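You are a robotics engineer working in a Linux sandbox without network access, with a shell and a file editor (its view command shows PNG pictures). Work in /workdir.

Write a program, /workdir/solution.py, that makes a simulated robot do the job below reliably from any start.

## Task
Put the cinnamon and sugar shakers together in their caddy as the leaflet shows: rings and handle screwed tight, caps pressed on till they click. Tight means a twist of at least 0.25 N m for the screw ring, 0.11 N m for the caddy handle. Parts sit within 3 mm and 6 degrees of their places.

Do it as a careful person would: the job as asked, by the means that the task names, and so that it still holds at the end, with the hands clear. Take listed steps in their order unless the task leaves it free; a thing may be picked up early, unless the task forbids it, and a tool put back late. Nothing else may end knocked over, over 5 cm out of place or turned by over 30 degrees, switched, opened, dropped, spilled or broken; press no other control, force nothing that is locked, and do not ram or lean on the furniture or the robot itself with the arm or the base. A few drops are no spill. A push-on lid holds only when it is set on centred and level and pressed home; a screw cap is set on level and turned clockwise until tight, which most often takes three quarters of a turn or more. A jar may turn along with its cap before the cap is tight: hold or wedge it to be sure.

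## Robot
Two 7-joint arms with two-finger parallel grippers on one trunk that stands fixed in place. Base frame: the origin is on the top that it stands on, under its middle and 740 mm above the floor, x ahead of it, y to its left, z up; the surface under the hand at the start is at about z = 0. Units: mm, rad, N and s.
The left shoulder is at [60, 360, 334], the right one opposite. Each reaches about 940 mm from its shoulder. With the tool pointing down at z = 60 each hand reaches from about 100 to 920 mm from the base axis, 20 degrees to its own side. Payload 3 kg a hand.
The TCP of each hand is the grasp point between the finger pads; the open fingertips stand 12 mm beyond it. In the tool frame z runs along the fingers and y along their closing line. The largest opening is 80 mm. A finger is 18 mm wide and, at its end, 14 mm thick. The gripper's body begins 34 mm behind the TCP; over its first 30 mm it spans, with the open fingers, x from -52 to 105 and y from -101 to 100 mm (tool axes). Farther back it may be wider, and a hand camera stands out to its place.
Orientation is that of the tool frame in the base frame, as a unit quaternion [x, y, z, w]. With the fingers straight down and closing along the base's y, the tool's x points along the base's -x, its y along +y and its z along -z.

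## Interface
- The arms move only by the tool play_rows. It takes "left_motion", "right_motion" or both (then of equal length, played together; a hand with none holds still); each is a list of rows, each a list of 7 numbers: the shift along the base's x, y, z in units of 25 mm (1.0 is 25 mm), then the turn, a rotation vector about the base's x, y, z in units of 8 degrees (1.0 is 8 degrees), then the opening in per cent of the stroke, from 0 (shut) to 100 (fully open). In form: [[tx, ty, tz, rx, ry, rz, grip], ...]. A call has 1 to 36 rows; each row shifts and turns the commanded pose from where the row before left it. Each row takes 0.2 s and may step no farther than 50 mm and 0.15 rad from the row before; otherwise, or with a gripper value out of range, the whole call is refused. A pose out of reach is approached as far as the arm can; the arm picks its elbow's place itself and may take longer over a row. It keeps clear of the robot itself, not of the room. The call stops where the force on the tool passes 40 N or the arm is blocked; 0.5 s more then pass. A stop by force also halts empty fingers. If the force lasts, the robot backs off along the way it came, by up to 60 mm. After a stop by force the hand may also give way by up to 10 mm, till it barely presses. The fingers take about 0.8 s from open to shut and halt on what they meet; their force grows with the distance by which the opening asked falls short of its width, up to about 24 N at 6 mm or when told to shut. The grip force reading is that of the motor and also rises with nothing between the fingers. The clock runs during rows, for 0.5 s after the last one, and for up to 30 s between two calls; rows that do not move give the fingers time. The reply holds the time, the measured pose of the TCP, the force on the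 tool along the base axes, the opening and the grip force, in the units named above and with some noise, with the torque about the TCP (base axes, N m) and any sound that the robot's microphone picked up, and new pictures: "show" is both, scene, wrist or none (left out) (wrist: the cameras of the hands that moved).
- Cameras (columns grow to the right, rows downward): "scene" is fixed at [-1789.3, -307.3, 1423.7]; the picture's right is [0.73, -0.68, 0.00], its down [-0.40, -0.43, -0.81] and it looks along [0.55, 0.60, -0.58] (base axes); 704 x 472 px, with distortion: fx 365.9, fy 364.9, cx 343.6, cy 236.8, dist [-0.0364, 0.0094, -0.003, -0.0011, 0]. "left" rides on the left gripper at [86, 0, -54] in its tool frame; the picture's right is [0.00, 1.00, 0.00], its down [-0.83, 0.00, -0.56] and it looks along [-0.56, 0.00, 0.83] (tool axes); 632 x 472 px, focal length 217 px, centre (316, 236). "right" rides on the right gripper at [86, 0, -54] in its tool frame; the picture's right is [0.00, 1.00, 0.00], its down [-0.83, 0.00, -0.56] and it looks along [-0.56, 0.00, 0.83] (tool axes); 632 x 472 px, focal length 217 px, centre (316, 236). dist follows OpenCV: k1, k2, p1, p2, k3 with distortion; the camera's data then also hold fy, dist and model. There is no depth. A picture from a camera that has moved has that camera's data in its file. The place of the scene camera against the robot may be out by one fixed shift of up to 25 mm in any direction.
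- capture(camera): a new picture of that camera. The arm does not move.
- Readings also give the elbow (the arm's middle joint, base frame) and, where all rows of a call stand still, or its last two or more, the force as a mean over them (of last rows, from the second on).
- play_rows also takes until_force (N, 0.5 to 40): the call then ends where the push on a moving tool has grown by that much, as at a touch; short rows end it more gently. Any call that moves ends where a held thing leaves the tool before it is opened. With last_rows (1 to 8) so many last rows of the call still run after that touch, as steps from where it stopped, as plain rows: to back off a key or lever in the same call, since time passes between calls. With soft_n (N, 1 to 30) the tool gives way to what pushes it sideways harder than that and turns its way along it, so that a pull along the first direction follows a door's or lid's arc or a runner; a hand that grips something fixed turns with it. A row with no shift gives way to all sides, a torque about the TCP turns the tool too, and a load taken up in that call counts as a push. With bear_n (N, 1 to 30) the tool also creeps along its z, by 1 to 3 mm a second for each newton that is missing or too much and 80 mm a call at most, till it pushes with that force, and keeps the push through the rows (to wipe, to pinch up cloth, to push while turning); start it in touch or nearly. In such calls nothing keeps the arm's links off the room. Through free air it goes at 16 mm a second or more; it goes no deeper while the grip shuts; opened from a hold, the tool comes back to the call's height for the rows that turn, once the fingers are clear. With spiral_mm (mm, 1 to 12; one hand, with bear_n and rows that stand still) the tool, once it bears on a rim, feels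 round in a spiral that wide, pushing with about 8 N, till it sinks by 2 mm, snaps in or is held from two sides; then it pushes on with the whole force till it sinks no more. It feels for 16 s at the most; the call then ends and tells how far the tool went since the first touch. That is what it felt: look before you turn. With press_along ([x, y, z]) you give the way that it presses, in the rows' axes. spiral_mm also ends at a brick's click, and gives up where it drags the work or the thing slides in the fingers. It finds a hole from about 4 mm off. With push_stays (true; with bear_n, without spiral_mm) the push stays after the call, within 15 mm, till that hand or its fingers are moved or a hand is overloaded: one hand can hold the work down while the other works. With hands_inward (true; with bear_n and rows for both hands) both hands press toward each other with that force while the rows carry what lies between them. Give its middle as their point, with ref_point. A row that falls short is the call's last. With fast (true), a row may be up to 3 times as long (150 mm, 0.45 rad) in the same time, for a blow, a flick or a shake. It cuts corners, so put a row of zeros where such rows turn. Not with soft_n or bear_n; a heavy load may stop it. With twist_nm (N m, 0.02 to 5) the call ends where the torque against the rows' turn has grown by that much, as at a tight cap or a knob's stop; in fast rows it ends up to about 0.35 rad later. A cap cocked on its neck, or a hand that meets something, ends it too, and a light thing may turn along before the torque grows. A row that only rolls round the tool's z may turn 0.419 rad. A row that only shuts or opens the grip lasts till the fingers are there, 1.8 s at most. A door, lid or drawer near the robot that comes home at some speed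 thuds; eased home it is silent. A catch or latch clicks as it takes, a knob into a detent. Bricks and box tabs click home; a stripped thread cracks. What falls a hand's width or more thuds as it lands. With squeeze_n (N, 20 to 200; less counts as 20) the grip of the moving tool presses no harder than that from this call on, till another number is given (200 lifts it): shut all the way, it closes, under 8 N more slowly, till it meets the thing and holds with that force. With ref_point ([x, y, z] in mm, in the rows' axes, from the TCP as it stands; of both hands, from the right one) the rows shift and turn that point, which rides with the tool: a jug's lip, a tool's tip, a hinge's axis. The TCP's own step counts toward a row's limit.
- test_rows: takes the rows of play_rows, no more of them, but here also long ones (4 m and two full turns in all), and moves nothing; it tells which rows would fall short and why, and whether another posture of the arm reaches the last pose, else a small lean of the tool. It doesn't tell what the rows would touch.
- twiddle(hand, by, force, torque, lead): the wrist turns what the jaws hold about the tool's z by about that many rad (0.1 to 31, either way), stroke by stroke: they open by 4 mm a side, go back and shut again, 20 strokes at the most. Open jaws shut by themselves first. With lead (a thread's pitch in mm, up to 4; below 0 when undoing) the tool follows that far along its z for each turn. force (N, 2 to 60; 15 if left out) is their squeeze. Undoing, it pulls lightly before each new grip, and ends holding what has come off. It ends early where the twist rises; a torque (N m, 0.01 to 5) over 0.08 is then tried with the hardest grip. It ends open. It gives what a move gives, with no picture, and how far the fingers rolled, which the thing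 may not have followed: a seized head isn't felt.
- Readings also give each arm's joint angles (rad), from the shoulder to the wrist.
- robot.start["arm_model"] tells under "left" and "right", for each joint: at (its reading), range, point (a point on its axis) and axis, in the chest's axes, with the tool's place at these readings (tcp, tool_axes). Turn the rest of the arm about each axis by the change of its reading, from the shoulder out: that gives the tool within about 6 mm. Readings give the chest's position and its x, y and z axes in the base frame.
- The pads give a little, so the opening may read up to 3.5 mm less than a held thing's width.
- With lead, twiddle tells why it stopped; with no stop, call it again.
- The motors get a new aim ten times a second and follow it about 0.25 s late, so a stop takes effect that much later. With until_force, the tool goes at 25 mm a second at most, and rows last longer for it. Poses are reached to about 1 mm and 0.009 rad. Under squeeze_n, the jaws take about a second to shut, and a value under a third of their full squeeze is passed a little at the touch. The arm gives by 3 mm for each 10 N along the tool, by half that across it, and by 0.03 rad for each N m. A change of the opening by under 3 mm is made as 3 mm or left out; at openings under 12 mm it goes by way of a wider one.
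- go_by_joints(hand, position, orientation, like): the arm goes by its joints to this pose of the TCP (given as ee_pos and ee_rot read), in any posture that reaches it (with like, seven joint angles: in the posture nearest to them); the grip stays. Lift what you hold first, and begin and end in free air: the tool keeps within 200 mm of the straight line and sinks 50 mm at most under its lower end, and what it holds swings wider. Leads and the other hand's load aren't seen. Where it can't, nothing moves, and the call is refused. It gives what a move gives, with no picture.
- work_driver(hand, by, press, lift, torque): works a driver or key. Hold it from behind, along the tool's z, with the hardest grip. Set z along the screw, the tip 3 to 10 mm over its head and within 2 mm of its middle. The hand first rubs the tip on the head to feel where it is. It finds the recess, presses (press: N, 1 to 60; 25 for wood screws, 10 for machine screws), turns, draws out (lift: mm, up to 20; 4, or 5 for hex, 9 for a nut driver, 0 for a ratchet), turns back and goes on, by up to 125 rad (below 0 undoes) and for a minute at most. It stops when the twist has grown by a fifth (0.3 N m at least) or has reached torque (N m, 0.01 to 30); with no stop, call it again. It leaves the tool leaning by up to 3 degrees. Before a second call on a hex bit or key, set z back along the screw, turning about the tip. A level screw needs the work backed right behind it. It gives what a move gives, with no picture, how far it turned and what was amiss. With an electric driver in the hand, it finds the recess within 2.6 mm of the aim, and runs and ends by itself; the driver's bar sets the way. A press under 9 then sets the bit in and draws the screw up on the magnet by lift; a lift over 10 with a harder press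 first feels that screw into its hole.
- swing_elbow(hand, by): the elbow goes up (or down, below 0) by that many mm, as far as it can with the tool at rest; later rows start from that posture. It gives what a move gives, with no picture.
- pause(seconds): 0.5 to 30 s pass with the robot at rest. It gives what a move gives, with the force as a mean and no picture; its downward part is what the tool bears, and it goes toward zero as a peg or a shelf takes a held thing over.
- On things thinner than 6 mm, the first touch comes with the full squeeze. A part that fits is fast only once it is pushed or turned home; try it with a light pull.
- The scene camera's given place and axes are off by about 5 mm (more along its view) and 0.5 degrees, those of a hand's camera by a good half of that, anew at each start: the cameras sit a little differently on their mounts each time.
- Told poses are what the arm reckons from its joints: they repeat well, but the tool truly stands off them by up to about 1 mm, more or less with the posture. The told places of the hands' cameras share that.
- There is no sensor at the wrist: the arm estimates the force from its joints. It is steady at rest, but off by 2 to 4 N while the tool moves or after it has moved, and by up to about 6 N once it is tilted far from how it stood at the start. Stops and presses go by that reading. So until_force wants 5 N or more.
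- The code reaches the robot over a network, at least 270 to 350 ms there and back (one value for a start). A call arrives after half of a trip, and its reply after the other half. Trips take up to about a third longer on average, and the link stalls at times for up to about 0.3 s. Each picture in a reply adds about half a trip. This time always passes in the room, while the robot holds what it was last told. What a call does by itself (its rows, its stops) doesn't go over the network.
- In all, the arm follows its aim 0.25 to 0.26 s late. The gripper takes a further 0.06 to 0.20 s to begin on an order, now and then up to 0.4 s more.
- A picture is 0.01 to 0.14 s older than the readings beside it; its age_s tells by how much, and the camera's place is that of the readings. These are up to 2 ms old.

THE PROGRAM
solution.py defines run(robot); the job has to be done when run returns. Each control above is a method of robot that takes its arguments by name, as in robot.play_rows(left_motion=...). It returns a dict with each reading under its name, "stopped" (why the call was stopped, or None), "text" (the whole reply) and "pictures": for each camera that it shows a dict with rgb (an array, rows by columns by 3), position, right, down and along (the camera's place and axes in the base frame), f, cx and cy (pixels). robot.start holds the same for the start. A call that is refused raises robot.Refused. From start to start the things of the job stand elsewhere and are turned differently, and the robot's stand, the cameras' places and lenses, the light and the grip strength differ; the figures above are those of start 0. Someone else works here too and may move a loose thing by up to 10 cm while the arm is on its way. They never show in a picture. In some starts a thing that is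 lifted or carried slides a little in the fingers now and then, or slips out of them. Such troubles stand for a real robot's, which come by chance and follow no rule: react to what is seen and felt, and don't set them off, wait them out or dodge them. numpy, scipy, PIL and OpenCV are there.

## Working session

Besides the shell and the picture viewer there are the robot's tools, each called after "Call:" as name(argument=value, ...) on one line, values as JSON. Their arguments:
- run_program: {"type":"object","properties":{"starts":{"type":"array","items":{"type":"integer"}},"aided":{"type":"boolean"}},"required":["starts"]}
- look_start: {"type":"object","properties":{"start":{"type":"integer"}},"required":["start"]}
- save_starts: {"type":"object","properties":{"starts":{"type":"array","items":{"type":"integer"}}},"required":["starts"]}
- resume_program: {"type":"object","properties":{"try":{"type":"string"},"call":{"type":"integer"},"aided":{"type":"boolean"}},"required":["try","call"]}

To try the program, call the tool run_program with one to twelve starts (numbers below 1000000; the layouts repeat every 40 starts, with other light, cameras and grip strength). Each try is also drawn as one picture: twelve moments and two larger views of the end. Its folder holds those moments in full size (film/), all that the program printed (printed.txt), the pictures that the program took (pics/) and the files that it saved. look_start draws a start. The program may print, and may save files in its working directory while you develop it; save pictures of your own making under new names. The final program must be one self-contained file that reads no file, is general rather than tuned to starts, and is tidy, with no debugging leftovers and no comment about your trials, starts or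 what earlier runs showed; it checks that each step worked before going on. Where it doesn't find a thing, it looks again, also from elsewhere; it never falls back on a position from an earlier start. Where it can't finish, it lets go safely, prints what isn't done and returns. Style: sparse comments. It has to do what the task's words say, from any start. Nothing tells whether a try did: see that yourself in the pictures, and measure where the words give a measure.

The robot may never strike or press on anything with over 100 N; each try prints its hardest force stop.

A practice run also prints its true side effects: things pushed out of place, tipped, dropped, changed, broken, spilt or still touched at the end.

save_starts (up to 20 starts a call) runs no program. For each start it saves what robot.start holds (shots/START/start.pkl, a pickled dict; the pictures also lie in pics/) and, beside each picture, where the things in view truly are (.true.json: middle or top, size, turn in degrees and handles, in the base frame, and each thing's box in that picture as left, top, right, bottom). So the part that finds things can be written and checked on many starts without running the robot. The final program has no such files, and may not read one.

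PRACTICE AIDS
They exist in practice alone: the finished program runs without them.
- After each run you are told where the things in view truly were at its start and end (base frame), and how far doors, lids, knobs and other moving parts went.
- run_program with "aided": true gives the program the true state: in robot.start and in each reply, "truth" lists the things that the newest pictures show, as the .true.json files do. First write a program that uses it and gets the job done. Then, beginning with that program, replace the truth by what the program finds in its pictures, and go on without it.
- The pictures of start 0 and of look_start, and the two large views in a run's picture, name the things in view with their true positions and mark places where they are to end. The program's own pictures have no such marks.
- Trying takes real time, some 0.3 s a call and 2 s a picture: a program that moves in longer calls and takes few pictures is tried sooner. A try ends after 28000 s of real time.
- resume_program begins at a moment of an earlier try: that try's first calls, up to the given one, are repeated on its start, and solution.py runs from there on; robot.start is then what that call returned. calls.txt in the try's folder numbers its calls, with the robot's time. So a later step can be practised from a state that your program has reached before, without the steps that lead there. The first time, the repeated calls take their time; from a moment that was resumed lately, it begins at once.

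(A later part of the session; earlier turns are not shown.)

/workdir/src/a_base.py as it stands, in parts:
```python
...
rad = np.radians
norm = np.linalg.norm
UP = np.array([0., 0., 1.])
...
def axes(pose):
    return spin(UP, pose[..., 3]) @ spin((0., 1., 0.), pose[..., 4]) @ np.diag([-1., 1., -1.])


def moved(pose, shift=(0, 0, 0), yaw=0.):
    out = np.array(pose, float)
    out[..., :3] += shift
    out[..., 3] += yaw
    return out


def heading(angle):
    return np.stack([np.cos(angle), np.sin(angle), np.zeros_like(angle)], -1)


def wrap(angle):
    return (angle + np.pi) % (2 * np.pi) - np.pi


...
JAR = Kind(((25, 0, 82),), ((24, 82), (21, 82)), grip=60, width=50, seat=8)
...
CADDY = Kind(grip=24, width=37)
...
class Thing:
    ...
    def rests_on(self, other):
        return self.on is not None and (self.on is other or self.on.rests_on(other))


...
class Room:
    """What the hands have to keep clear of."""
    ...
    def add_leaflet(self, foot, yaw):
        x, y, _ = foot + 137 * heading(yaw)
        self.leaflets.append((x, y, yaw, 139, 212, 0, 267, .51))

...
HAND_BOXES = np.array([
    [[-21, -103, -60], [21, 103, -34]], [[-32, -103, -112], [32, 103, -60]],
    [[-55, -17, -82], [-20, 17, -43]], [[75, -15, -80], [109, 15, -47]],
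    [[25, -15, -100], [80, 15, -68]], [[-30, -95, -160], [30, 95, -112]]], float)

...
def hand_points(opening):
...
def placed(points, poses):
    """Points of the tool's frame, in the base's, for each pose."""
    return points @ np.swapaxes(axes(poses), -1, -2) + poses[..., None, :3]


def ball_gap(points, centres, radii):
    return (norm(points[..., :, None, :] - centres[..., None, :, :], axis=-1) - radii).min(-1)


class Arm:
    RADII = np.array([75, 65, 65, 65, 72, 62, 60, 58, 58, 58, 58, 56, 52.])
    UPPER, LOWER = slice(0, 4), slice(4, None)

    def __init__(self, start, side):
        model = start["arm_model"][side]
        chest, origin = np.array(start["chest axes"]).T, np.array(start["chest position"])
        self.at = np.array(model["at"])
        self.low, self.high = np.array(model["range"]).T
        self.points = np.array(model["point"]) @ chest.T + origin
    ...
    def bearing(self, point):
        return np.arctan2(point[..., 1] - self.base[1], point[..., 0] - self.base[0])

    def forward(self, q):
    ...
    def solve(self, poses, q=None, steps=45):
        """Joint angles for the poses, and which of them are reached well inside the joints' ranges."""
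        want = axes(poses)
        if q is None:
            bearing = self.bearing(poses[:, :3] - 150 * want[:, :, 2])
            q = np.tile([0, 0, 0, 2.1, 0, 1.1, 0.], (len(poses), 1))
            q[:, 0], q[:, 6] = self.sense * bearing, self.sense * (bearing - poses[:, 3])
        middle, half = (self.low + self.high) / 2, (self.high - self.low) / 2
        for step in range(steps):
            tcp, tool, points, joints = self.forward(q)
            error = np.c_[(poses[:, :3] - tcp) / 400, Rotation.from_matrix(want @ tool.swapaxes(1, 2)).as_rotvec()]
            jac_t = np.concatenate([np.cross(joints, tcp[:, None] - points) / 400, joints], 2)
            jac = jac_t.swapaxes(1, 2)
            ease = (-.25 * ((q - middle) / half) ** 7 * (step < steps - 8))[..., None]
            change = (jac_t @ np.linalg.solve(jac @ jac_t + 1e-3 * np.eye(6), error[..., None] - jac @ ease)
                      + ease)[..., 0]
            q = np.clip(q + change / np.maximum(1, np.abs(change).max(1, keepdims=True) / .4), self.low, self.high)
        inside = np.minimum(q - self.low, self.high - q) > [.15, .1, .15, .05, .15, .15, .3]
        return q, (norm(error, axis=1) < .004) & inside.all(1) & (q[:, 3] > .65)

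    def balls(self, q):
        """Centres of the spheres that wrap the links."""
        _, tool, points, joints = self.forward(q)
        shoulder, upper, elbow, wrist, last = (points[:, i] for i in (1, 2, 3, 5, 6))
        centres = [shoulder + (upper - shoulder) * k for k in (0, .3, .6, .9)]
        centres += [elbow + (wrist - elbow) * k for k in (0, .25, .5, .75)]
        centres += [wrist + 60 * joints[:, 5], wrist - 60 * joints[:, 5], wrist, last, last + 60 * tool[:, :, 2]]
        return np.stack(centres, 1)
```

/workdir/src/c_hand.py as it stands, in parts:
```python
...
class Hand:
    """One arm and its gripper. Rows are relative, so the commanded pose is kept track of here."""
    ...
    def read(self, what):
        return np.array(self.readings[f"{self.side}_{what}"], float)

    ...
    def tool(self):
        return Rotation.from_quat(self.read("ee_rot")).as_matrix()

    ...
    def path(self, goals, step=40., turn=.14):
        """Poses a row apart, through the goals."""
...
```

```bash
cd /workdir && cat > src/d_plan.py <<'E'


# ---------------------------------------------------------------- planning

TILTS = rad([0, 15, 30, 45])
YAW_STEP = rad(15)
MARGIN = 6.
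HOLD_HEIGHT = 55.


def backed(pose, distance):
    """The pose drawn back along the fingers."""
    return moved(pose, -np.asarray(distance, float)[..., None] * axes(pose)[..., 2])


def open_width(kind):
    return min(80., kind.width + 17.)


@dataclass
class Stance:
    hand: Hand
    pose: np.ndarray
    q: np.ndarray
    cost: float = 0.

    def gap(self, points):
        """Distance of each point from this arm and its open hand."""
        local = (points - self.pose[:3]) @ axes(self.pose)
        gap = ball_gap(points, self.hand.arm.balls(self.q[None])[0], Arm.RADII)
        fingers = [[[-9, 25, -34], [9, 65, 12]], [[-9, -65, -34], [9, -25, 12]]]
        for low, high in np.concatenate([HAND_BOXES, fingers]):
            gap = np.minimum(gap, norm(np.maximum(0, np.maximum(low - local, local - high)), axis=-1))
        return gap


class Planner:
    def __init__(self, room, hands):
        self.room, self.hands = room, hands
        self.parked = {}
        for hand in hands:
            side = np.sign(hand.arm.base[1])
            pose = np.array([300, 720 * side, 380, rad(55) * side, 0])
            self.parked[hand] = Stance(hand, pose, hand.arm.solve(pose[None])[0][0])

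    def other(self, hand):
        return self.hands[hand is self.hands[0]]

    @staticmethod
    def gap_to_arm(hand, poses, q, opening, other):
        links = other.gap(hand.arm.balls(q)) - Arm.RADII
        return np.minimum(other.gap(placed(hand_points(opening), poses)).min(1), links.min(1))

    def clearance(self, hand, poses, q, opening, skip=(), other=None):
        points, balls = placed(hand_points(opening), poses), hand.arm.balls(q)
        lower = balls[:, Arm.LOWER]
        return np.min([
            self.room.gap(points, skip).min(1), points[..., 2].min(1) + 14,
            (np.minimum(self.room.gap(lower), lower[..., 2]) - Arm.RADII[Arm.LOWER]).min(1),
            ball_gap(points, balls[:, Arm.UPPER], Arm.RADII[Arm.UPPER]).min(1),
            self.gap_to_arm(hand, poses, q, opening, other or self.parked[self.other(hand)])], 0)

    def stances(self, hand, point, tilt, opening, skip=(), yaws=None):
        """The ways in which the hand can stand at the point and come there along its fingers."""
        arm = hand.arm
        wrist = rad(np.arange(-225, 135, 15)) if yaws is None else \
            wrap(arm.sense * (arm.bearing(point) - yaws) + rad(45)) - rad(45)
        poses = np.zeros((len(wrist), 5))
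        poses[:, :3], poses[:, 3], poses[:, 4] = point, arm.bearing(point) - arm.sense * wrist, tilt
        q, ok = arm.solve(poses)
        poses, q = poses[ok], q[ok]
        if not len(q):
            return []
        away = backed(poses, 70.)
        q_away, ok = arm.solve(away, q, steps=16)
        room = np.minimum(self.clearance(hand, poses, q, opening, skip),
                          self.clearance(hand, away, q_away, opening, skip))
        slack = np.minimum(q - arm.low, arm.high - q)
        cost = (np.maximum(0, 22 - room) ** 2 / 40 + 8 * np.maximum(0, .5 - slack).sum(1)
                + 6 * np.maximum(0, 1.2 - q[:, 3]) + np.abs(q[:, 2]) + .5 * np.abs(q[:, 4]))
        found = [Stance(hand, *row) for row in zip(poses, q, cost)]
        return [s for s, good in zip(found, ok & (room > MARGIN)) if good]

    def tower(self, thing):
        """The thing and the round parts under it."""
        return [t for t in self.room.things.values() if t.kind.stack and (t is thing or thing.rests_on(t))]

    @staticmethod
    def grip_point(kind, foot, tilt):
        lowest = 2 + 12 * np.cos(tilt) + 9 * np.sin(tilt)
        return foot + UP * (max(kind.grip, lowest) + (4 if kind is JAR and tilt > rad(20) else 0))

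    def grasps(self, hand, part, tilt, foot=None, yaw=None, skip=()):
        foot = part.pos if foot is None else foot
        yaws = (part.yaw if yaw is None else yaw) + rad(np.array([90, 270])) if part.kind is CADDY else None
        return self.stances(hand, self.grip_point(part.kind, foot, tilt), tilt, open_width(part.kind),
                            [part, *skip], yaws)

    def transfers(self, part, foot, under=None, yaw=0.):
        """Pairs of stances that take the part and set it down at the foot, best first."""
        pairs = []
        for tilt in TILTS:
            for hand in self.hands:
                takes = self.grasps(hand, part, tilt, skip=self.tower(part))
                puts = takes and self.grasps(hand, part, tilt, foot, yaw, self.tower(under) if under else ())
                for take in takes:
                    for put in puts:
                        swing = put.pose[3] - take.pose[3]
                        if part.kind is not CADDY or abs(wrap(swing - yaw + part.yaw)) < .1:
                            cost = take.cost + put.cost + 9 * tilt + .5 * abs(put.q[6] - take.q[6])
                            pairs.append((cost, take, put))
            if pairs and min(cost for cost, _, _ in pairs) < 9 * tilt + 3:
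                break
        return sorted(pairs, key=lambda pair: pair[0])

    @staticmethod
    def windows(stances, count):
        """Runs of so many neighbouring stances, each listed clockwise."""
        stances = sorted(stances, key=lambda s: -s.pose[3])
        runs = [stances[i:i + count] for i in range(len(stances) - count + 1)]
        return [run for run in runs if run[0].pose[3] - run[-1].pose[3] < (count - .5) * YAW_STEP]

    def sweep(self, part, foot, skip):
        """The cheapest wide run of upright stances for turning the part."""
        point = self.grip_point(part.kind, foot, 0)
        runs = []
        for hand in self.hands:
            stances = self.stances(hand, point, 0, open_width(part.kind), skip)
            runs += [run for count in (5, 7, 9, 11, 13) for run in self.windows(stances, count)]
        return min(runs, key=lambda run: max(s.cost for s in run) + 30 / len(run), default=None)

    def duets(self, jar, skip):
        """A stance that holds the jar from the side with a run of stances that turn its ring, best first."""
        found = []
        ring = jar.pos + UP * 80.5
        for holder in self.hands:
            turner = self.other(holder)
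            holds = [s for tilt in rad([82, 72, 60])
                     for s in self.stances(holder, jar.pos * [1, 1, 0] + UP * HOLD_HEIGHT, tilt, 72., skip)]
            turns = [s for tilt in rad([22, 36, 50]) for s in self.stances(turner, ring, tilt, 70., skip)]
            if not turns:
                continue
            poses, q = np.array([s.pose for s in turns]), np.array([s.q for s in turns])
            for hold in sorted(holds, key=lambda s: s.cost)[:16]:
                gaps = self.gap_to_arm(turner, poses, q, 70., hold)
                free = [Stance(turner, s.pose, s.q, s.cost + max(0, 30 - gap) ** 2 / 60 + 2 * s.pose[4])
                        for s, gap in zip(turns, gaps) if gap > 9]
                runs = [run for tilt in set(poses[:, 4]) for run in self.windows([s for s in free if s.pose[4] == tilt], 3)]
                if runs:
                    run = min(runs, key=lambda run: max(s.cost for s in run))
                    found.append((hold.cost + max(s.cost for s in run), hold, run))
        return sorted(found, key=lambda duet: duet[0])
E
cat > dev/layouts.py <<'E'
import json,pickle,glob,numpy as np,os
def layout(s):
    T={}
    for c in('scene','left','right'):
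        for t in json.load(open(f'/workdir/shots/{s}/pics/000_{c}.true.json'))['things']: T[t['name'],tuple(t['centre'])]=t
    f=f'/workdir/dev/lay{s}.json'
    if os.path.exists(f):
        for t in json.load(open(f)): T[t['name'],tuple(t['centre'])]=t
    return list(T.values())
def fill(M,room,truth):
    K={'shaker caddy':M.CADDY,'handle holder':M.HOLDER,'caddy handle':M.HANDLE}
    n=0
    for t in truth:
        nm=t['name']; c=np.array(t['centre'],float); c[2]=t['foot_top_z'][0]; yaw=np.radians(t['yaw'])
        k=K.get(nm) or {'shaker':M.JAR,'sieve':M.SIEVE,'ring':M.RING,'cap':M.CAP}.get(nm.split()[-1])
        if nm=='screw ring': n+=1; nm=f'ring {n}'
        if k: room.things[nm]=M.Thing(nm,k,c,yaw)
        elif nm=='leaflet': room.add_leaflet(c*[1,1,0]-96.5*M.heading(yaw+np.pi/2),yaw+np.pi/2)
        elif nm=='fruit dish': room.fixed.append((c[0],c[1],yaw,80,105,0,36,0))
    if 'caddy handle' in room.things and 'handle holder' not in room.things:
        room.things['handle holder']=M.Thing('handle holder',M.HOLDER,room.things['caddy handle'].pos*[1,1,0])
E
cat > dev/t_plan.py <<'E'
import sys,types,pickle,time,numpy as np
sys.path.insert(0,'/workdir/dev'); from layouts import *
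M=types.ModuleType('M'); sys.modules['M']=M
exec(''.join(open(f'/workdir/src/{f}.py').read() for f in('a_base','c_hand','d_plan'))+'\nclass Eye: pass\n',M.__dict__)
for s in eval(sys.argv[1]):
    t0=time.time()
    st=pickle.load(open(f'/workdir/shots/{s}/start.pkl','rb')); H=[M.Hand(None,x,st) for x in('left','right')]
    room=M.Room(); fill(M,room,layout(s)); P=M.Planner(room,H); T=room.things
    if 'shaker caddy' not in T: print(s,'no caddy'); continue
    cad=T['shaker caddy']; out=[]
    wells=[cad.pos+sg*45*M.heading(cad.yaw) for sg in(-1,1)]
    top=[cad,cad]; jars=[]
    def step(name,kind,foot,under):
        if name not in T: T[name]=M.Thing(name,kind,foot,on=under); out.append('?'); return T[name]
        p=T[name]; pr=P.transfers(p,foot,under)
        if pr: c,a,b=pr[0]; out.append(f"{a.hand.side[0]}{round(np.degrees(a.pose[4])) or ''}"+(f"({c:.0f})" if c>6 else ''))
        else: out.append(f'NONE[{name} takes {sum(len(P.grasps(h,p,t)) for h in H for t in M.TILTS)}]')
        p.pos=foot; p.on=under; return p
    for names,kind in((('cinnamon shaker','sugar shaker'),M.JAR),(('gold sieve','silver sieve'),M.SIEVE),(('ring 1','ring 2'),M.RING),(('brown cap','white cap'),M.CAP)):
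        for i,n in enumerate(names):
            top[i]=step(n,kind,wells[i]+M.UP*kind.seat,top[i])
            if kind is M.JAR: jars.append(top[i])
            if kind is M.RING:
                sk=P.tower(top[i]); sw=P.sweep(top[i],top[i].pos,sk); top[i].pos=top[i].pos-4.5*M.UP; d=P.duets(jars[i],sk)
                out.append(f"<{len(sw) if sw else 'NOSWEEP'} "+(f"{d[0][1].hand.side[0]}{d[0][0]:.0f}x{len(d)}>" if d else 'NODUET>'))
    step('caddy handle',M.HANDLE,cad.pos+30*M.UP,cad)
    print(s,cad.pos[:2].astype(int),round(np.degrees(cad.yaw)),' '.join(out),f'{time.time()-t0:.0f}s',flush=True)
E
(OMP_NUM_THREADS=1 python3 dev/t_plan.py "range(20)" > /tmp/a.txt 2>&1 & OMP_NUM_THREADS=1 python3 dev/t_plan.py "range(20,40)" > /tmp/b.txt 2>&1; wait); cat /tmp/a.txt /tmp/b.txt
```

```text
0 [160 -85] 173 NONE[cinnamon shaker takes 0] NONE[sugar shaker takes 0] NONE[gold sieve takes 0] NONE[silver sieve takes 0] NONE[ring 1 takes 0] <NOSWEEP NODUET> NONE[ring 2 takes 0] <NOSWEEP NODUET> NONE[brown cap takes 0] NONE[white cap takes 0] NONE[caddy handle takes 0] 8s
1 [301 145] 58 NONE[cinnamon shaker takes 0] NONE[sugar shaker takes 0] NONE[gold sieve takes 0] NONE[silver sieve takes 0] NONE[ring 1 takes 0] <NOSWEEP NODUET> NONE[ring 2 takes 0] <NOSWEEP NODUET> ? NONE[white cap takes 0] NONE[caddy handle takes 0] 7s
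2 [316 -65] 6 NONE[cinnamon shaker takes 0] NONE[sugar shaker takes 0] NONE[gold sieve takes 0] NONE[silver sieve takes 0] NONE[ring 1 takes 0] <NOSWEEP NODUET> NONE[ring 2 takes 0] <NOSWEEP NODUET> NONE[brown cap takes 0] NONE[white cap takes 0] NONE[caddy handle takes 0] 8s
3 [ 323 -133] -96 NONE[cinnamon shaker takes 0] NONE[sugar shaker takes 0] NONE[gold sieve takes 0] NONE[silver sieve takes 0] NONE[ring 1 takes 0] <NOSWEEP NODUET> NONE[ring 2 takes 0] <NOSWEEP NODUET> NONE[brown cap takes 0] NONE[white cap takes 0] NONE[caddy handle takes 0] 8s
4 [340  49] -6 NONE[cinnamon shaker takes 0] NONE[sugar shaker takes 0] NONE[gold sieve takes 0] NONE[silver sieve takes 0] NONE[ring 1 takes 0] <NOSWEEP NODUET> NONE[ring 2 takes 0] <NOSWEEP NODUET> NONE[brown cap takes 0] NONE[white cap takes 0] NONE[caddy handle takes 0] 9s
5 [290  52] -83 NONE[cinnamon shaker takes 0] NONE[sugar shaker takes 0] NONE[gold sieve takes 0] ? NONE[ring 1 takes 0] <NOSWEEP NODUET> NONE[ring 2 takes 0] <NOSWEEP NODUET> NONE[brown cap takes 0] NONE[white cap takes 0] ? 8s
6 [180 -34] 33 NONE[cinnamon shaker takes 0] NONE[sugar shaker takes 0] NONE[gold sieve takes 0] NONE[silver sieve takes 0] NONE[ring 1 takes 0] <NOSWEEP NODUET> NONE[ring 2 takes 0] <NOSWEEP NODUET> NONE[brown cap takes 0] NONE[white cap takes 0] NONE[caddy handle takes 0] 9s
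7 [359 146] 174 NONE[cinnamon shaker takes 0] NONE[sugar shaker takes 0] NONE[gold sieve takes 0] NONE[silver sieve takes 0] NONE[ring 1 takes 0] <NOSWEEP NODUET> NONE[ring 2 takes 0] <NOSWEEP NODUET> NONE[brown cap takes 0] NONE[white cap takes 0] NONE[caddy handle takes 0] 9s
8 [ 225 -120] 173 NONE[cinnamon shaker takes 0] NONE[sugar shaker takes 0] ? NONE[silver sieve takes 0] NONE[ring 1 takes 0] <NOSWEEP NODUET> ? <NOSWEEP NODUET> NONE[brown cap takes 0] NONE[white cap takes 0] ? 6s
9 [213 -22] 16 ? NONE[sugar shaker takes 0] NONE[gold sieve takes 0] NONE[silver sieve takes 0] NONE[ring 1 takes 0] <NOSWEEP NODUET> NONE[ring 2 takes 0] <NOSWEEP NODUET> NONE[brown cap takes 0] NONE[white cap takes 0] NONE[caddy handle takes 0] 8s
10 [238 -55] -13 NONE[cinnamon shaker takes 0] NONE[sugar shaker takes 0] NONE[gold sieve takes 0] ? NONE[ring 1 takes 0] <NOSWEEP NODUET> ? <NOSWEEP NODUET> NONE[brown cap takes 0] NONE[white cap takes 0] NONE[caddy handle takes 0] 7s
11 [366 191] -24 NONE[cinnamon shaker takes 0] NONE[sugar shaker takes 0] NONE[gold sieve takes 0] ? NONE[ring 1 takes 0] <NOSWEEP NODUET> NONE[ring 2 takes 0] <NOSWEEP NODUET> NONE[brown cap takes 0] NONE[white cap takes 0] NONE[caddy handle takes 0] 8s
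12 [159   4] 177 NONE[cinnamon shaker takes 0] NONE[sugar shaker takes 0] NONE[gold sieve takes 0] NONE[silver sieve takes 0] NONE[ring 1 takes 0] <NOSWEEP NODUET> ? <NOSWEEP NODUET> NONE[brown cap takes 0] NONE[white cap takes 0] NONE[caddy handle takes 0] 8s
13 [207  68] 105 NONE[cinnamon shaker takes 0] NONE[sugar shaker takes 0] NONE[gold sieve takes 0] NONE[silver sieve takes 0] NONE[ring 1 takes 0] <NOSWEEP NODUET> NONE[ring 2 takes 0] <NOSWEEP NODUET> NONE[brown cap takes 0] NONE[white cap takes 0] NONE[caddy handle takes 0] 10s
14 [269   0] -93 NONE[cinnamon shaker takes 0] NONE[sugar shaker takes 0] NONE[gold sieve takes 0] NONE[silver sieve takes 0] NONE[ring 1 takes 0] <NOSWEEP NODUET> NONE[ring 2 takes 0] <NOSWEEP NODUET> ? NONE[white cap takes 0] NONE[caddy handle takes 0] 7s
15 [ 280 -103] -100 NONE[cinnamon shaker takes 0] NONE[sugar shaker takes 0] NONE[gold sieve takes 0] NONE[silver sieve takes 0] NONE[ring 1 takes 0] <NOSWEEP NODUET> NONE[ring 2 takes 0] <NOSWEEP NODUET> NONE[brown cap takes 0] NONE[white cap takes 0] NONE[caddy handle takes 0] 8s
16 [ 360 -409] -80 ? NONE[sugar shaker takes 0] NONE[gold sieve takes 0] NONE[silver sieve takes 0] NONE[ring 1 takes 0] <NOSWEEP NODUET> NONE[ring 2 takes 0] <NOSWEEP NODUET> NONE[brown cap takes 0] NONE[white cap takes 0] ? 6s
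17 [ 198 -136] 21 NONE[cinnamon shaker takes 0] NONE[sugar shaker takes 0] NONE[gold sieve takes 0] NONE[silver sieve takes 0] NONE[ring 1 takes 0] <NOSWEEP NODUET> NONE[ring 2 takes 0] <NOSWEEP NODUET> NONE[brown cap takes 0] NONE[white cap takes 0] NONE[caddy handle takes 0] 8s
18 [306  86] -118 NONE[cinnamon shaker takes 0] NONE[sugar shaker takes 0] NONE[gold sieve takes 0] NONE[silver sieve takes 0] NONE[ring 1 takes 0] <NOSWEEP NODUET> NONE[ring 2 takes 0] <NOSWEEP NODUET> ? NONE[white cap takes 0] ? 6s
19 [293 -18] -100 NONE[cinnamon shaker takes 0] NONE[sugar shaker takes 0] NONE[gold sieve takes 0] NONE[silver sieve takes 0] NONE[ring 1 takes 0] <NOSWEEP NODUET> NONE[ring 2 takes 0] <NOSWEEP NODUET> NONE[brown cap takes 0] NONE[white cap takes 0] NONE[caddy handle takes 0] 9s
20 [290 -72] -101 NONE[cinnamon shaker takes 0] NONE[sugar shaker takes 0] ? NONE[silver sieve takes 0] NONE[ring 1 takes 0] <NOSWEEP NODUET> NONE[ring 2 takes 0] <NOSWEEP NODUET> NONE[brown cap takes 0] ? NONE[caddy handle takes 0] 7s
21 [321 175] -154 NONE[cinnamon shaker takes 0] NONE[sugar shaker takes 0] NONE[gold sieve takes 0] NONE[silver sieve takes 0] NONE[ring 1 takes 0] <NOSWEEP NODUET> ? <NOSWEEP NODUET> NONE[brown cap takes 0] NONE[white cap takes 0] NONE[caddy handle takes 0] 8s
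22 [153 -39] 52 NONE[cinnamon shaker takes 0] NONE[sugar shaker takes 0] NONE[gold sieve takes 0] NONE[silver sieve takes 0] NONE[ring 1 takes 0] <NOSWEEP NODUET> NONE[ring 2 takes 0] <NOSWEEP NODUET> NONE[brown cap takes 0] NONE[white cap takes 0] NONE[caddy handle takes 0] 8s
23 [210 -57] -146 NONE[cinnamon shaker takes 0] NONE[sugar shaker takes 0] NONE[gold sieve takes 0] NONE[silver sieve takes 0] NONE[ring 1 takes 0] <NOSWEEP NODUET> NONE[ring 2 takes 0] <NOSWEEP NODUET> NONE[brown cap takes 0] NONE[white cap takes 0] NONE[caddy handle takes 0] 9s
24 [330  45] -173 NONE[cinnamon shaker takes 0] NONE[sugar shaker takes 0] NONE[gold sieve takes 0] NONE[silver sieve takes 0] NONE[ring 1 takes 0] <NOSWEEP NODUET> NONE[ring 2 takes 0] <NOSWEEP NODUET> NONE[brown cap takes 0] NONE[white cap takes 0] NONE[caddy handle takes 0] 9s
25 [298  10] -100 NONE[cinnamon shaker takes 0] ? NONE[gold sieve takes 0] NONE[silver sieve takes 0] NONE[ring 1 takes 0] <NOSWEEP NODUET> NONE[ring 2 takes 0] <NOSWEEP NODUET> NONE[brown cap takes 0] NONE[white cap takes 0] NONE[caddy handle takes 0] 9s
26 [ 86 143] 103 NONE[cinnamon shaker takes 0] NONE[sugar shaker takes 0] NONE[gold sieve takes 0] NONE[silver sieve takes 0] NONE[ring 1 takes 0] <NOSWEEP NODUET> NONE[ring 2 takes 0] <NOSWEEP NODUET> NONE[brown cap takes 0] NONE[white cap takes 0] NONE[caddy handle takes 0] 8s
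27 [165  62] 0 ? NONE[sugar shaker takes 0] NONE[gold sieve takes 0] NONE[silver sieve takes 0] NONE[ring 1 takes 0] <NOSWEEP NODUET> NONE[ring 2 takes 0] <NOSWEEP NODUET> NONE[brown cap takes 0] NONE[white cap takes 0] NONE[caddy handle takes 0] 8s
28 [ 272 -111] -90 NONE[cinnamon shaker takes 0] NONE[sugar shaker takes 0] NONE[gold sieve takes 0] NONE[silver sieve takes 0] NONE[ring 1 takes 0] <NOSWEEP NODUET> NONE[ring 2 takes 0] <NOSWEEP NODUET> NONE[brown cap takes 0] NONE[white cap takes 0] NONE[caddy handle takes 0] 9s
29 [336 -14] 3 NONE[cinnamon shaker takes 0] NONE[sugar shaker takes 0] NONE[gold sieve takes 0] NONE[silver sieve takes 0] NONE[ring 1 takes 0] <NOSWEEP NODUET> ? <NOSWEEP NODUET> NONE[brown cap takes 0] ? NONE[caddy handle takes 0] 7s
30 [191  -6] -141 NONE[cinnamon shaker takes 0] NONE[sugar shaker takes 0] NONE[gold sieve takes 0] NONE[silver sieve takes 0] NONE[ring 1 takes 0] <NOSWEEP NODUET> NONE[ring 2 takes 0] <NOSWEEP NODUET> NONE[brown cap takes 0] NONE[white cap takes 0] NONE[caddy handle takes 0] 10s
31 [367 363] -143 NONE[cinnamon shaker takes 0] NONE[sugar shaker takes 0] NONE[gold sieve takes 0] NONE[silver sieve takes 0] NONE[ring 1 takes 0] <NOSWEEP NODUET> NONE[ring 2 takes 0] <NOSWEEP NODUET> NONE[brown cap takes 0] NONE[white cap takes 0] NONE[caddy handle takes 0] 7s
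32 [231 -17] -154 NONE[cinnamon shaker takes 0] NONE[sugar shaker takes 0] NONE[gold sieve takes 0] ? NONE[ring 1 takes 0] <NOSWEEP NODUET> NONE[ring 2 takes 0] <NOSWEEP NODUET> NONE[brown cap takes 0] NONE[white cap takes 0] NONE[caddy handle takes 0] 9s
33 [256  10] -79 NONE[cinnamon shaker takes 0] NONE[sugar shaker takes 0] ? NONE[silver sieve takes 0] NONE[ring 1 takes 0] <NOSWEEP NODUET> NONE[ring 2 takes 0] <NOSWEEP NODUET> NONE[brown cap takes 0] NONE[white cap takes 0] NONE[caddy handle takes 0] 8s
34 [ 274 -100] -78 NONE[cinnamon shaker takes 0] NONE[sugar shaker takes 0] NONE[gold sieve takes 0] NONE[silver sieve takes 0] NONE[ring 1 takes 0] <NOSWEEP NODUET> NONE[ring 2 takes 0] <NOSWEEP NODUET> NONE[brown cap takes 0] NONE[white cap takes 0] NONE[caddy handle takes 0] 8s
35 [ 361 -156] 155 NONE[cinnamon shaker takes 0] NONE[sugar shaker takes 0] NONE[gold sieve takes 0] NONE[silver sieve takes 0] NONE[ring 1 takes 0] <NOSWEEP NODUET> NONE[ring 2 takes 0] <NOSWEEP NODUET> NONE[brown cap takes 0] NONE[white cap takes 0] NONE[caddy handle takes 0] 8s
36 [359 -17] 12 NONE[cinnamon shaker takes 0] NONE[sugar shaker takes 0] NONE[gold sieve takes 0] NONE[silver sieve takes 0] NONE[ring 1 takes 0] <NOSWEEP NODUET> NONE[ring 2 takes 0] <NOSWEEP NODUET> NONE[brown cap takes 0] NONE[white cap takes 0] NONE[caddy handle takes 0] 8s
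37 [292 -10] -90 NONE[cinnamon shaker takes 0] NONE[sugar shaker takes 0] NONE[gold sieve takes 0] NONE[silver sieve takes 0] NONE[ring 1 takes 0] <NOSWEEP NODUET> NONE[ring 2 takes 0] <NOSWEEP NODUET> NONE[brown cap takes 0] ? ? 7s
38 [304  68] 70 NONE[cinnamon shaker takes 0] NONE[sugar shaker takes 0] NONE[gold sieve takes 0] NONE[silver sieve takes 0] NONE[ring 1 takes 0] <NOSWEEP NODUET> NONE[ring 2 takes 0] <NOSWEEP NODUET> NONE[brown cap takes 0] NONE[white cap takes 0] NONE[caddy handle takes 0] 8s
39 [143  75] 168 NONE[cinnamon shaker takes 0] ? NONE[gold sieve takes 0] NONE[silver sieve takes 0] NONE[ring 1 takes 0] <NOSWEEP NODUET> NONE[ring 2 takes 0] <NOSWEEP NODUET> NONE[brown cap takes 0] NONE[white cap takes 0] NONE[caddy handle takes 0] 8s
```

```bash
cd /workdir && cat > dev/load.py <<'E'
import sys,types,pickle,time,numpy as np,os
sys.path.insert(0,'/workdir/dev'); from layouts import *
M=types.ModuleType('M'); sys.modules['M']=M
for f in sorted(os.listdir('/workdir/src')):
    if f.endswith('.py'): exec(compile(open(f'/workdir/src/{f}').read(),f'/workdir/src/{f}','exec'),M.__dict__)
if not hasattr(M,'Eye'): exec('class Eye: pass',M.__dict__)
def world(s):
    st=pickle.load(open(f'/workdir/shots/{s}/start.pkl','rb')); H=[M.Hand(None,x,st) for x in('left','right')]
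    room=M.Room(); fill(M,room,layout(s)); return H,room,M.Planner(room,H)
np.set_printoptions(precision=2,suppress=True,linewidth=160)
E
python3 - <<'E'
import sys; sys.path.insert(0,'/workdir/dev')
from load import *
H,room,P=world(4); h=H[1]
poses=np.array([[370,-118,21,.6,0]]); q,ok=h.arm.solve(poses); print(q,ok,P.parked[H[0]].q)
pts=M.placed(M.hand_points(53.),poses); b=h.arm.balls(q)
print(len(pts[0]),room.gap(pts,[room.things['gold sieve']]).min(), room.gap(b)-M.Arm.RADII, P.gap_to_arm(h,poses,q,53.,P.parked[H[0]]),P.clearance(h,poses,q,53.,[room.things['gold sieve']]))
E
```

```text
[[ 0.66  0.35 -0.    2.69  0.    0.1   0.06]] [ True] [-0.98 -0.38 -0.    2.35 -0.    1.18 -0.02]
636 37.642906188964844 [[-130.9   -31.88   57.19  149.23  174.12  132.57  125.54  155.54  101.53  138.73  112.29   42.    -14.  ]] [403.52] [-14.]
```

```bash
cd /workdir && python3 - <<'E'
s=open('src/a_base.py').read()
s=s.replace("""        _, tool, points, joints = self.forward(q)
        shoulder, upper, elbow, wrist, last = (points[:, i] for i in (1, 2, 3, 5, 6))""","""        tcp, tool, points, joints = self.forward(q)
        shoulder, upper, elbow, wrist = (points[:, i] for i in (1, 2, 3, 5))""")
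s=s.replace("""wrist - 60 * joints[:, 5], wrist, last, last + 60 * tool[:, :, 2]]""","""wrist - 60 * joints[:, 5], wrist]
        centres += [tcp - back * tool[:, :, 2] for back in (207, 150)]""")
s=s.replace("58, 58, 58, 58, 56, 52.])","58, 58, 58, 58, 56, 50.])")
open('src/a_base.py','w').write(s)
s=open('dev/t_plan.py').read()
s=s.replace("NONE[{name} takes {sum(len(P.grasps(h,p,t)) for h in H for t in M.TILTS)}]","NO{sum(len(P.grasps(h,p,t)) for h in H for t in M.TILTS)}").replace("NOSWEEP","NS").replace("NODUET","ND")
open('dev/t_plan.py','w').write(s)
E
(OMP_NUM_THREADS=1 python3 dev/t_plan.py "range(20)" > /tmp/a.txt 2>&1 & OMP_NUM_THREADS=1 python3 dev/t_plan.py "range(20,40)" > /tmp/b.txt 2>&1; wait); cat /tmp/a.txt /tmp/b.txt
```

```text
0 [160 -85] 173 l NO90 l l15 l <7 ND> l15(7) <NS ND> l l15 r15 5s
1 [301 145] 58 l l30(12) r l15 r <9 ND> r <7 ND> ? l30(7) r 4s
2 [316 -65] 6 l r r l l <9 ND> l <7 ND> l r r 3s
3 [ 323 -133] -96 l15 l l l l <9 ND> l30(7) <7 ND> l r(7) l 3s
4 [340  49] -6 l r r r r <9 ND> r15 <7 ND> l r r 3s
5 [290  52] -83 l r r ? r <9 ND> l <7 ND> r r ? 2s
6 [180 -34] 33 l15 r l15 l l15(7) <NS ND> l <7 ND> l15 r r 3s
7 [359 146] 174 l r r r l30(6) <9 ND> r <7 ND> l r r 3s
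8 [ 225 -120] 173 l l ? l l <9 ND> ? <7 ND> l l ? 2s
9 [213 -22] 16 ? r r15(9) l l <7 ND> l <7 ND> l r r 3s
10 [238 -55] -13 l r r ? l <9 ND> ? <7 ND> l r15(11) r 2s
11 [366 191] -24 r l l30(6) ? r <9 ND> r30(6) <7 ND> r r l30(7) 2s
12 [159   4] 177 l NO128 l l r30(6) <9 ND> ? <NS ND> r30(8) l r 4s
13 [207  68] 105 l r l l15 l <7 ND> r <9 ND> l r r 3s
14 [269   0] -93 l r r30(6) r l <9 ND> l <9 ND> ? l r 3s
15 [ 280 -103] -100 l l l l l <9 ND> l <7 ND> l r(7) r 3s
16 [ 360 -409] -80 ? r15 l l30(9) NO0 <9 ND> r <7 ND> l r30(6) ? 3s
17 [ 198 -136] 21 l l l15 l l <9 ND> NO0 <9 ND> l r15(7) r30(8) 4s
18 [306  86] -118 l r30(7) r l15 r <9 ND> r <7 ND> ? l15(6) ? 3s
19 [293 -18] -100 l30 r r15 l l <9 ND> r <7 ND> l l r 3s
20 [290 -72] -101 l r15(14) ? l l <9 ND> l <7 ND> l ? r 4s
21 [321 175] -154 r r30(6) l r15 r <9 ND> ? <7 ND> r r r15 4s
22 [153 -39] 52 l30(6) r r15(7) l l30(7) <NS ND> r <5 ND> l15 r r 4s
23 [210 -57] -146 l15 l l l l <9 ND> l <5 ND> r15 r15(6) l 3s
24 [330  45] -173 l r r r l <9 ND> r <7 ND> l r r 3s
25 [298  10] -100 l ? l30(9) l15 r15 <9 ND> l <7 ND> r r r 3s
26 [ 86 143] 103 r30 NO34 l30(10) r r15(9) <NS ND> r15 <NS ND> r r l30(8) 4s
27 [165  62] 0 ? r r15(8) l r30(6) <NS ND> r <7 ND> l45(16) r r15 3s
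28 [ 272 -111] -90 l l l l r15 <9 ND> l <7 ND> l r30(9) r 3s
29 [336 -14] 3 r r l l l <9 ND> ? <7 ND> r30(9) ? r 3s
30 [191  -6] -141 l r30(11) r l15 l <9 ND> r <7 ND> r r r 3s
31 [367 363] -143 l30 l15(7) l15 l30(8) r15 <9 ND> l45(14) <9 ND> r15 l15(7) l15 3s
32 [231 -17] -154 l r r ? l <9 ND> r <5 ND> l l r 3s
33 [256  10] -79 l r ? l l <9 ND> l15 <7 ND> l r30(7) r 3s
34 [ 274 -100] -78 l l r l r <9 ND> l <7 ND> l r30(8) r30 3s
35 [ 361 -156] 155 l l r l l <9 ND> l <7 ND> l r(6) r 3s
36 [359 -17] 12 l r l l r <9 ND> r <9 ND> l r r 3s
37 [292 -10] -90 r r r l l <9 ND> l <9 ND> l ? ? 3s
38 [304  68] 70 l r30(7) l r l <9 ND> r <7 ND> r r r 3s
39 [143  75] 168 r ? r r30(8) r <7 ND> r30(6) <NS ND> r r30(6) r15 4s
```

```bash
cd /workdir && sed -i 's/np.maximum(0, 22 - room) \*\* 2 \/ 40/np.maximum(0, 18 - room) ** 2 \/ 30/' src/d_plan.py && cat > dev/t_duet.py <<'E'
import sys; sys.path.insert(0,'/workdir/dev')
from load import *
H,room,P=world(int(sys.argv[1])); T=room.things; cad=T['shaker caddy']
wells=[cad.pos+sg*45*M.heading(cad.yaw) for sg in(-1,1)]; top=[cad,cad]
for names,kind in((('cinnamon shaker','sugar shaker'),M.JAR),(('gold sieve','silver sieve'),M.SIEVE),(('ring 1','ring 2'),M.RING)):
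    for i,n in enumerate(names):
        T[n].pos=wells[i]+M.UP*kind.seat; T[n].on=top[i]; top[i]=T[n]
jar=T['cinnamon shaker']; skip=P.tower(top[0]); print([t.name for t in skip],jar.pos)
for h in H:
    for tilt in (82,72,60):
        print(h.side,'hold',tilt,[(round(np.degrees(s.pose[3])),round(s.cost)) for s in P.stances(h,jar.pos*[1,1,0]+M.UP*55,np.radians(tilt),72.,skip)])
    for tilt in (22,36,50):
        print(h.side,'turn',tilt,[(round(np.degrees(s.pose[3])),round(s.cost)) for s in P.stances(h,jar.pos+M.UP*80.5,np.radians(tilt),70.,skip)])
p=np.array([0,0,55,0,np.radians(80)]); st=M.Stance(H[0],p,P.parked[H[1]].q+[1.5,0,0,0,0,0,0])
for tilt in(22,36,50,60):
    print(tilt,[round(float(st.gap(M.placed(M.hand_points(70.),np.array([0,0,88.5,np.radians(180+d),np.radians(tilt)]))).min())) for d in range(0,91,15)])
E
python3 dev/t_duet.py 4
```

```text
['cinnamon shaker', 'gold sieve', 'ring 1'] [295.25  53.7    8.  ]
left hold 82 []
left hold 72 [(-127, 4)]
left hold 60 [(-127, 1)]
left turn 22 [(-247, 7), (-157, 4), (-142, 2), (-127, 1), (-112, 3), (-97, 5), (-52, 1), (-37, 2)]
left turn 36 [(-157, 2), (-142, 1), (-127, 1), (-112, 2), (-97, 4)]
left turn 50 [(-172, 7), (-157, 1), (-142, 1), (-127, 1), (-112, 2), (-97, 4)]
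right hold 82 []
right hold 72 []
right hold 60 [(210, 5)]
right turn 22 [(255, 6), (240, 3), (225, 3), (210, 1), (150, 3), (135, 0), (120, 0), (105, 1), (90, 4), (-30, 5), (-45, 1), (-60, 5)]
right turn 36 [(210, 1), (195, 4), (120, 2), (-45, 4)]
right turn 50 [(225, 4), (210, 1), (195, 1)]
22 [0, 0, 0, 0, 0, 0, 0]
36 [0, 0, 0, 0, 0, 0, 0]
50 [9, 7, 4, 0, 0, 0, 0]
60 [9, 7, 1, 0, 0, 0, 0]
```

```bash
cd /workdir && python3 - <<'E'
s=open('src/a_base.py').read()
s=s.replace("""    [[-21, -103, -60], [21, 103, -34]], [[-32, -103, -112], [32, 103, -60]],
    [[-55, -17, -82], [-20, 17, -43]], [[75, -15, -80], [109, 15, -47]],
    [[25, -15, -100], [80, 15, -68]], [[-30, -95, -160], [30, 95, -112]]], float)""","""    [[-21, -103, -100], [21, 103, -34]], [[-33, -38, -112], [33, 38, -75]],
    [[-55, -17, -82], [-20, 17, -43]], [[75, -14, -80], [109, 14, -47]],
    [[25, -14, -100], [80, 14, -68]], [[-25, -95, -160], [25, 95, -112]]], float)""")
open('src/a_base.py','w').write(s)
s=open('src/d_plan.py').read()
s=s.replace("HOLD_HEIGHT = 55.","HOLD_HEIGHT, TURN_HEIGHT = 60., 94.")
s=s.replace("ring = jar.pos + UP * 80.5","foot = jar.pos * [1, 1, 0]")
s=s.replace("jar.pos * [1, 1, 0] + UP * HOLD_HEIGHT","foot + UP * HOLD_HEIGHT").replace("rad([82, 72, 60])","rad([80, 70, 58])")
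s=s.replace("turns = [s for tilt in rad([22, 36, 50]) for s in self.stances(turner, ring, tilt, 70., skip)]","turns = [s for tilt in rad([-50, -38, 45, 58, 72])\n                     for s in self.stances(turner, foot + UP * TURN_HEIGHT, tilt, 68., skip)]")
s=s.replace("poses, q, 70., hold","poses, q, 68., hold").replace("max(0, 30 - gap) ** 2 / 60 + 2 * s.pose[4]","max(0, 16 - gap) ** 2 / 20").replace("if gap > 9]","if gap > MARGIN]")
s=s.replace("fingers = [[[-9, 25, -34], [9, 65, 12]], [[-9, -65, -34], [9, -25, 12]]]","fingers = [[[-9, -52, -8], [9, 52, 12]], [[-9, -66, -34], [9, 66, -8]]]")
open('src/d_plan.py','w').write(s)
s=open('dev/t_duet.py').read()
s=s.replace("(82,72,60)","(80,70,58)").replace("UP*55","UP*60").replace("(22,36,50)","(-50,-38,45,58,72)").replace("UP*80.5","UP*86").replace("[0,0,55,0","[0,0,60,0").replace("(22,36,50,60)","(-50,-38,-26,36,45,58,72)").replace("88.5,np.radians(180+d)","94,np.radians((180 if tilt>0 else 0)+d)").replace("70.","68.")
open('dev/t_duet.py','w').write(s)
E
python3 dev/t_duet.py 4
(OMP_NUM_THREADS=1 python3 dev/t_plan.py "range(20)" > /tmp/a.txt 2>&1 & OMP_NUM_THREADS=1 python3 dev/t_plan.py "range(20,40)" > /tmp/b.txt 2>&1; wait); cat /tmp/a.txt /tmp/b.txt
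```

```text
['cinnamon shaker', 'gold sieve', 'ring 1'] [295.25  53.7    8.  ]
left hold 80 [(-112, 5)]
left hold 70 [(-127, 3), (-112, 3)]
left hold 58 [(-157, 3), (-142, 5), (-127, 1), (-112, 3)]
left turn -50 [(-277, 4)]
left turn -38 [(-232, 5), (-217, 4), (-97, 6)]
left turn 45 [(-157, 2), (-142, 1), (-127, 1), (-112, 2), (-97, 3)]
left turn 58 [(-157, 3), (-127, 1), (-112, 2), (-97, 3)]
left turn 72 [(-127, 1), (-112, 2), (-97, 3)]
right hold 80 []
right hold 70 []
right hold 58 [(210, 1)]
right turn -50 [(75, 6), (45, 8)]
right turn -38 [(135, 2)]
right turn 45 [(225, 4), (210, 1), (195, 2), (-45, 5)]
right turn 58 [(210, 2)]
right turn 72 []
-50 [10, 7, 4, 0, 0, 0, 0]
-38 [10, 5, 2, 0, 0, 0, 0]
-26 [0, 0, 0, 0, 0, 0, 0]
36 [0, 0, 0, 0, 0, 0, 0]
45 [9, 6, 4, 0, 0, 0, 0]
58 [10, 8, 2, 0, 0, 0, 0]
72 [11, 9, 0, 0, 0, 0, 0]
0 [160 -85] 173 l NO91 l l15 l <13 ND> l15 <NS ND> l l15 r15 5s
1 [301 145] 58 l l30(10) r l r <13 ND> r <9 ND> ? r15 r 4s
2 [316 -65] 6 l r r l l <13 ND> l <9 ND> l r r 3s
3 [ 323 -133] -96 l15 l l l l <13 ND> l <9 ND> l r l 4s
4 [340  49] -6 l r r r r <9 ND> r15 <9 ND> l r r 3s
5 [290  52] -83 l r r ? r <13 ND> l <9 ND> r r ? 3s
6 [180 -34] 33 l15 r l15 l l15 <NS ND> l <9 ND> l15 r r 4s
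7 [359 146] 174 l r r r l30 <13 ND> r <9 ND> l r r 3s
8 [ 225 -120] 173 l l ? l l <13 ND> ? <9 ND> l l ? 3s
9 [213 -22] 16 ? r r30(8) l l <7 ND> l <9 ND> l r r 4s
10 [238 -55] -13 l r r ? l <9 ND> ? <9 ND> l r15(9) r 3s
11 [366 191] -24 r l l30(6) ? r <13 ND> r30 <7 ND> r r l30(7) 3s
12 [159   4] 177 l NO130 l l r30 <13 ND> ? <NS ND> r30(8) l r 5s
13 [207  68] 105 l r l l15 l <13 ND> r <9 ND> l r r 3s
14 [269   0] -93 l r r15 r l <13 ND> l <9 ND> ? l r 4s
15 [ 280 -103] -100 l l l l l <13 ND> l <9 ND> l r(6) r 3s
16 [ 360 -409] -80 ? r15 l l30(9) NO0 <13 ND> r <9 ND> l r30 ? 3s
17 [ 198 -136] 21 l l l15 l l <13 ND> NO0 <9 ND> l r(6) r30(8) 4s
18 [306  86] -118 l r30(6) r l15 r <13 ND> r <9 ND> ? l15 ? 3s
19 [293 -18] -100 l30 r r15 l l <13 ND> r <7 ND> l l r 4s
20 [290 -72] -101 l r15(12) ? l l <13 ND> l <9 ND> l ? r 3s
21 [321 175] -154 r r30 l r15 r <13 ND> ? <9 ND> r r r15 3s
22 [153 -39] 52 l15 r l15(6) l l30 <NS ND> r <5 ND> l15 l r 4s
23 [210 -57] -146 l15 l l l l <13 ND> l <9 ND> r15 r15 l 4s
24 [330  45] -173 l r r r l <13 ND> r <9 ND> l r r 3s
25 [298  10] -100 l ? l30(7) l15 r15 <13 ND> l <9 ND> r r r 4s
26 [ 86 143] 103 r15 NO36 l30(9) r r15(7) <NS ND> r15 <NS ND> r r l30(8) 4s
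27 [165  62] 0 ? r r15(6) l r30 <NS ND> r <9 ND> l45(12) r r15 4s
28 [ 272 -111] -90 l l l l r15 <13 ND> l <7 ND> l l30(7) r 3s
29 [336 -14] 3 r r l l l <13 ND> ? <9 ND> r30(9) ? r 3s
30 [191  -6] -141 l r30(9) r l15 l <13 ND> r <7 ND> r r r 5s
31 [367 363] -143 l30 l15(6) l15 l30(8) r15 <13 ND> l45(12) <9 ND> r15 l15 l15 3s
32 [231 -17] -154 l r r ? l <13 ND> r <7 ND> l l r 3s
33 [256  10] -79 l r ? l l <13 ND> l15 <9 ND> l r30(6) r 3s
34 [ 274 -100] -78 l l r l r <13 ND> l <9 ND> l r(6) r30 3s
35 [ 361 -156] 155 l l r l l <13 ND> l <9 ND> l l15 r 3s
36 [359 -17] 12 l r l l r <13 ND> r <9 ND> l r r 3s
37 [292 -10] -90 r r r l l <13 ND> l <9 ND> l ? ? 3s
38 [304  68] 70 l l30 l r l <13 ND> r <9 ND> r r r 4s
39 [143  75] 168 r ? r r30(7) r <13 ND> r30 <NS ND> r r30 r15 4s
```

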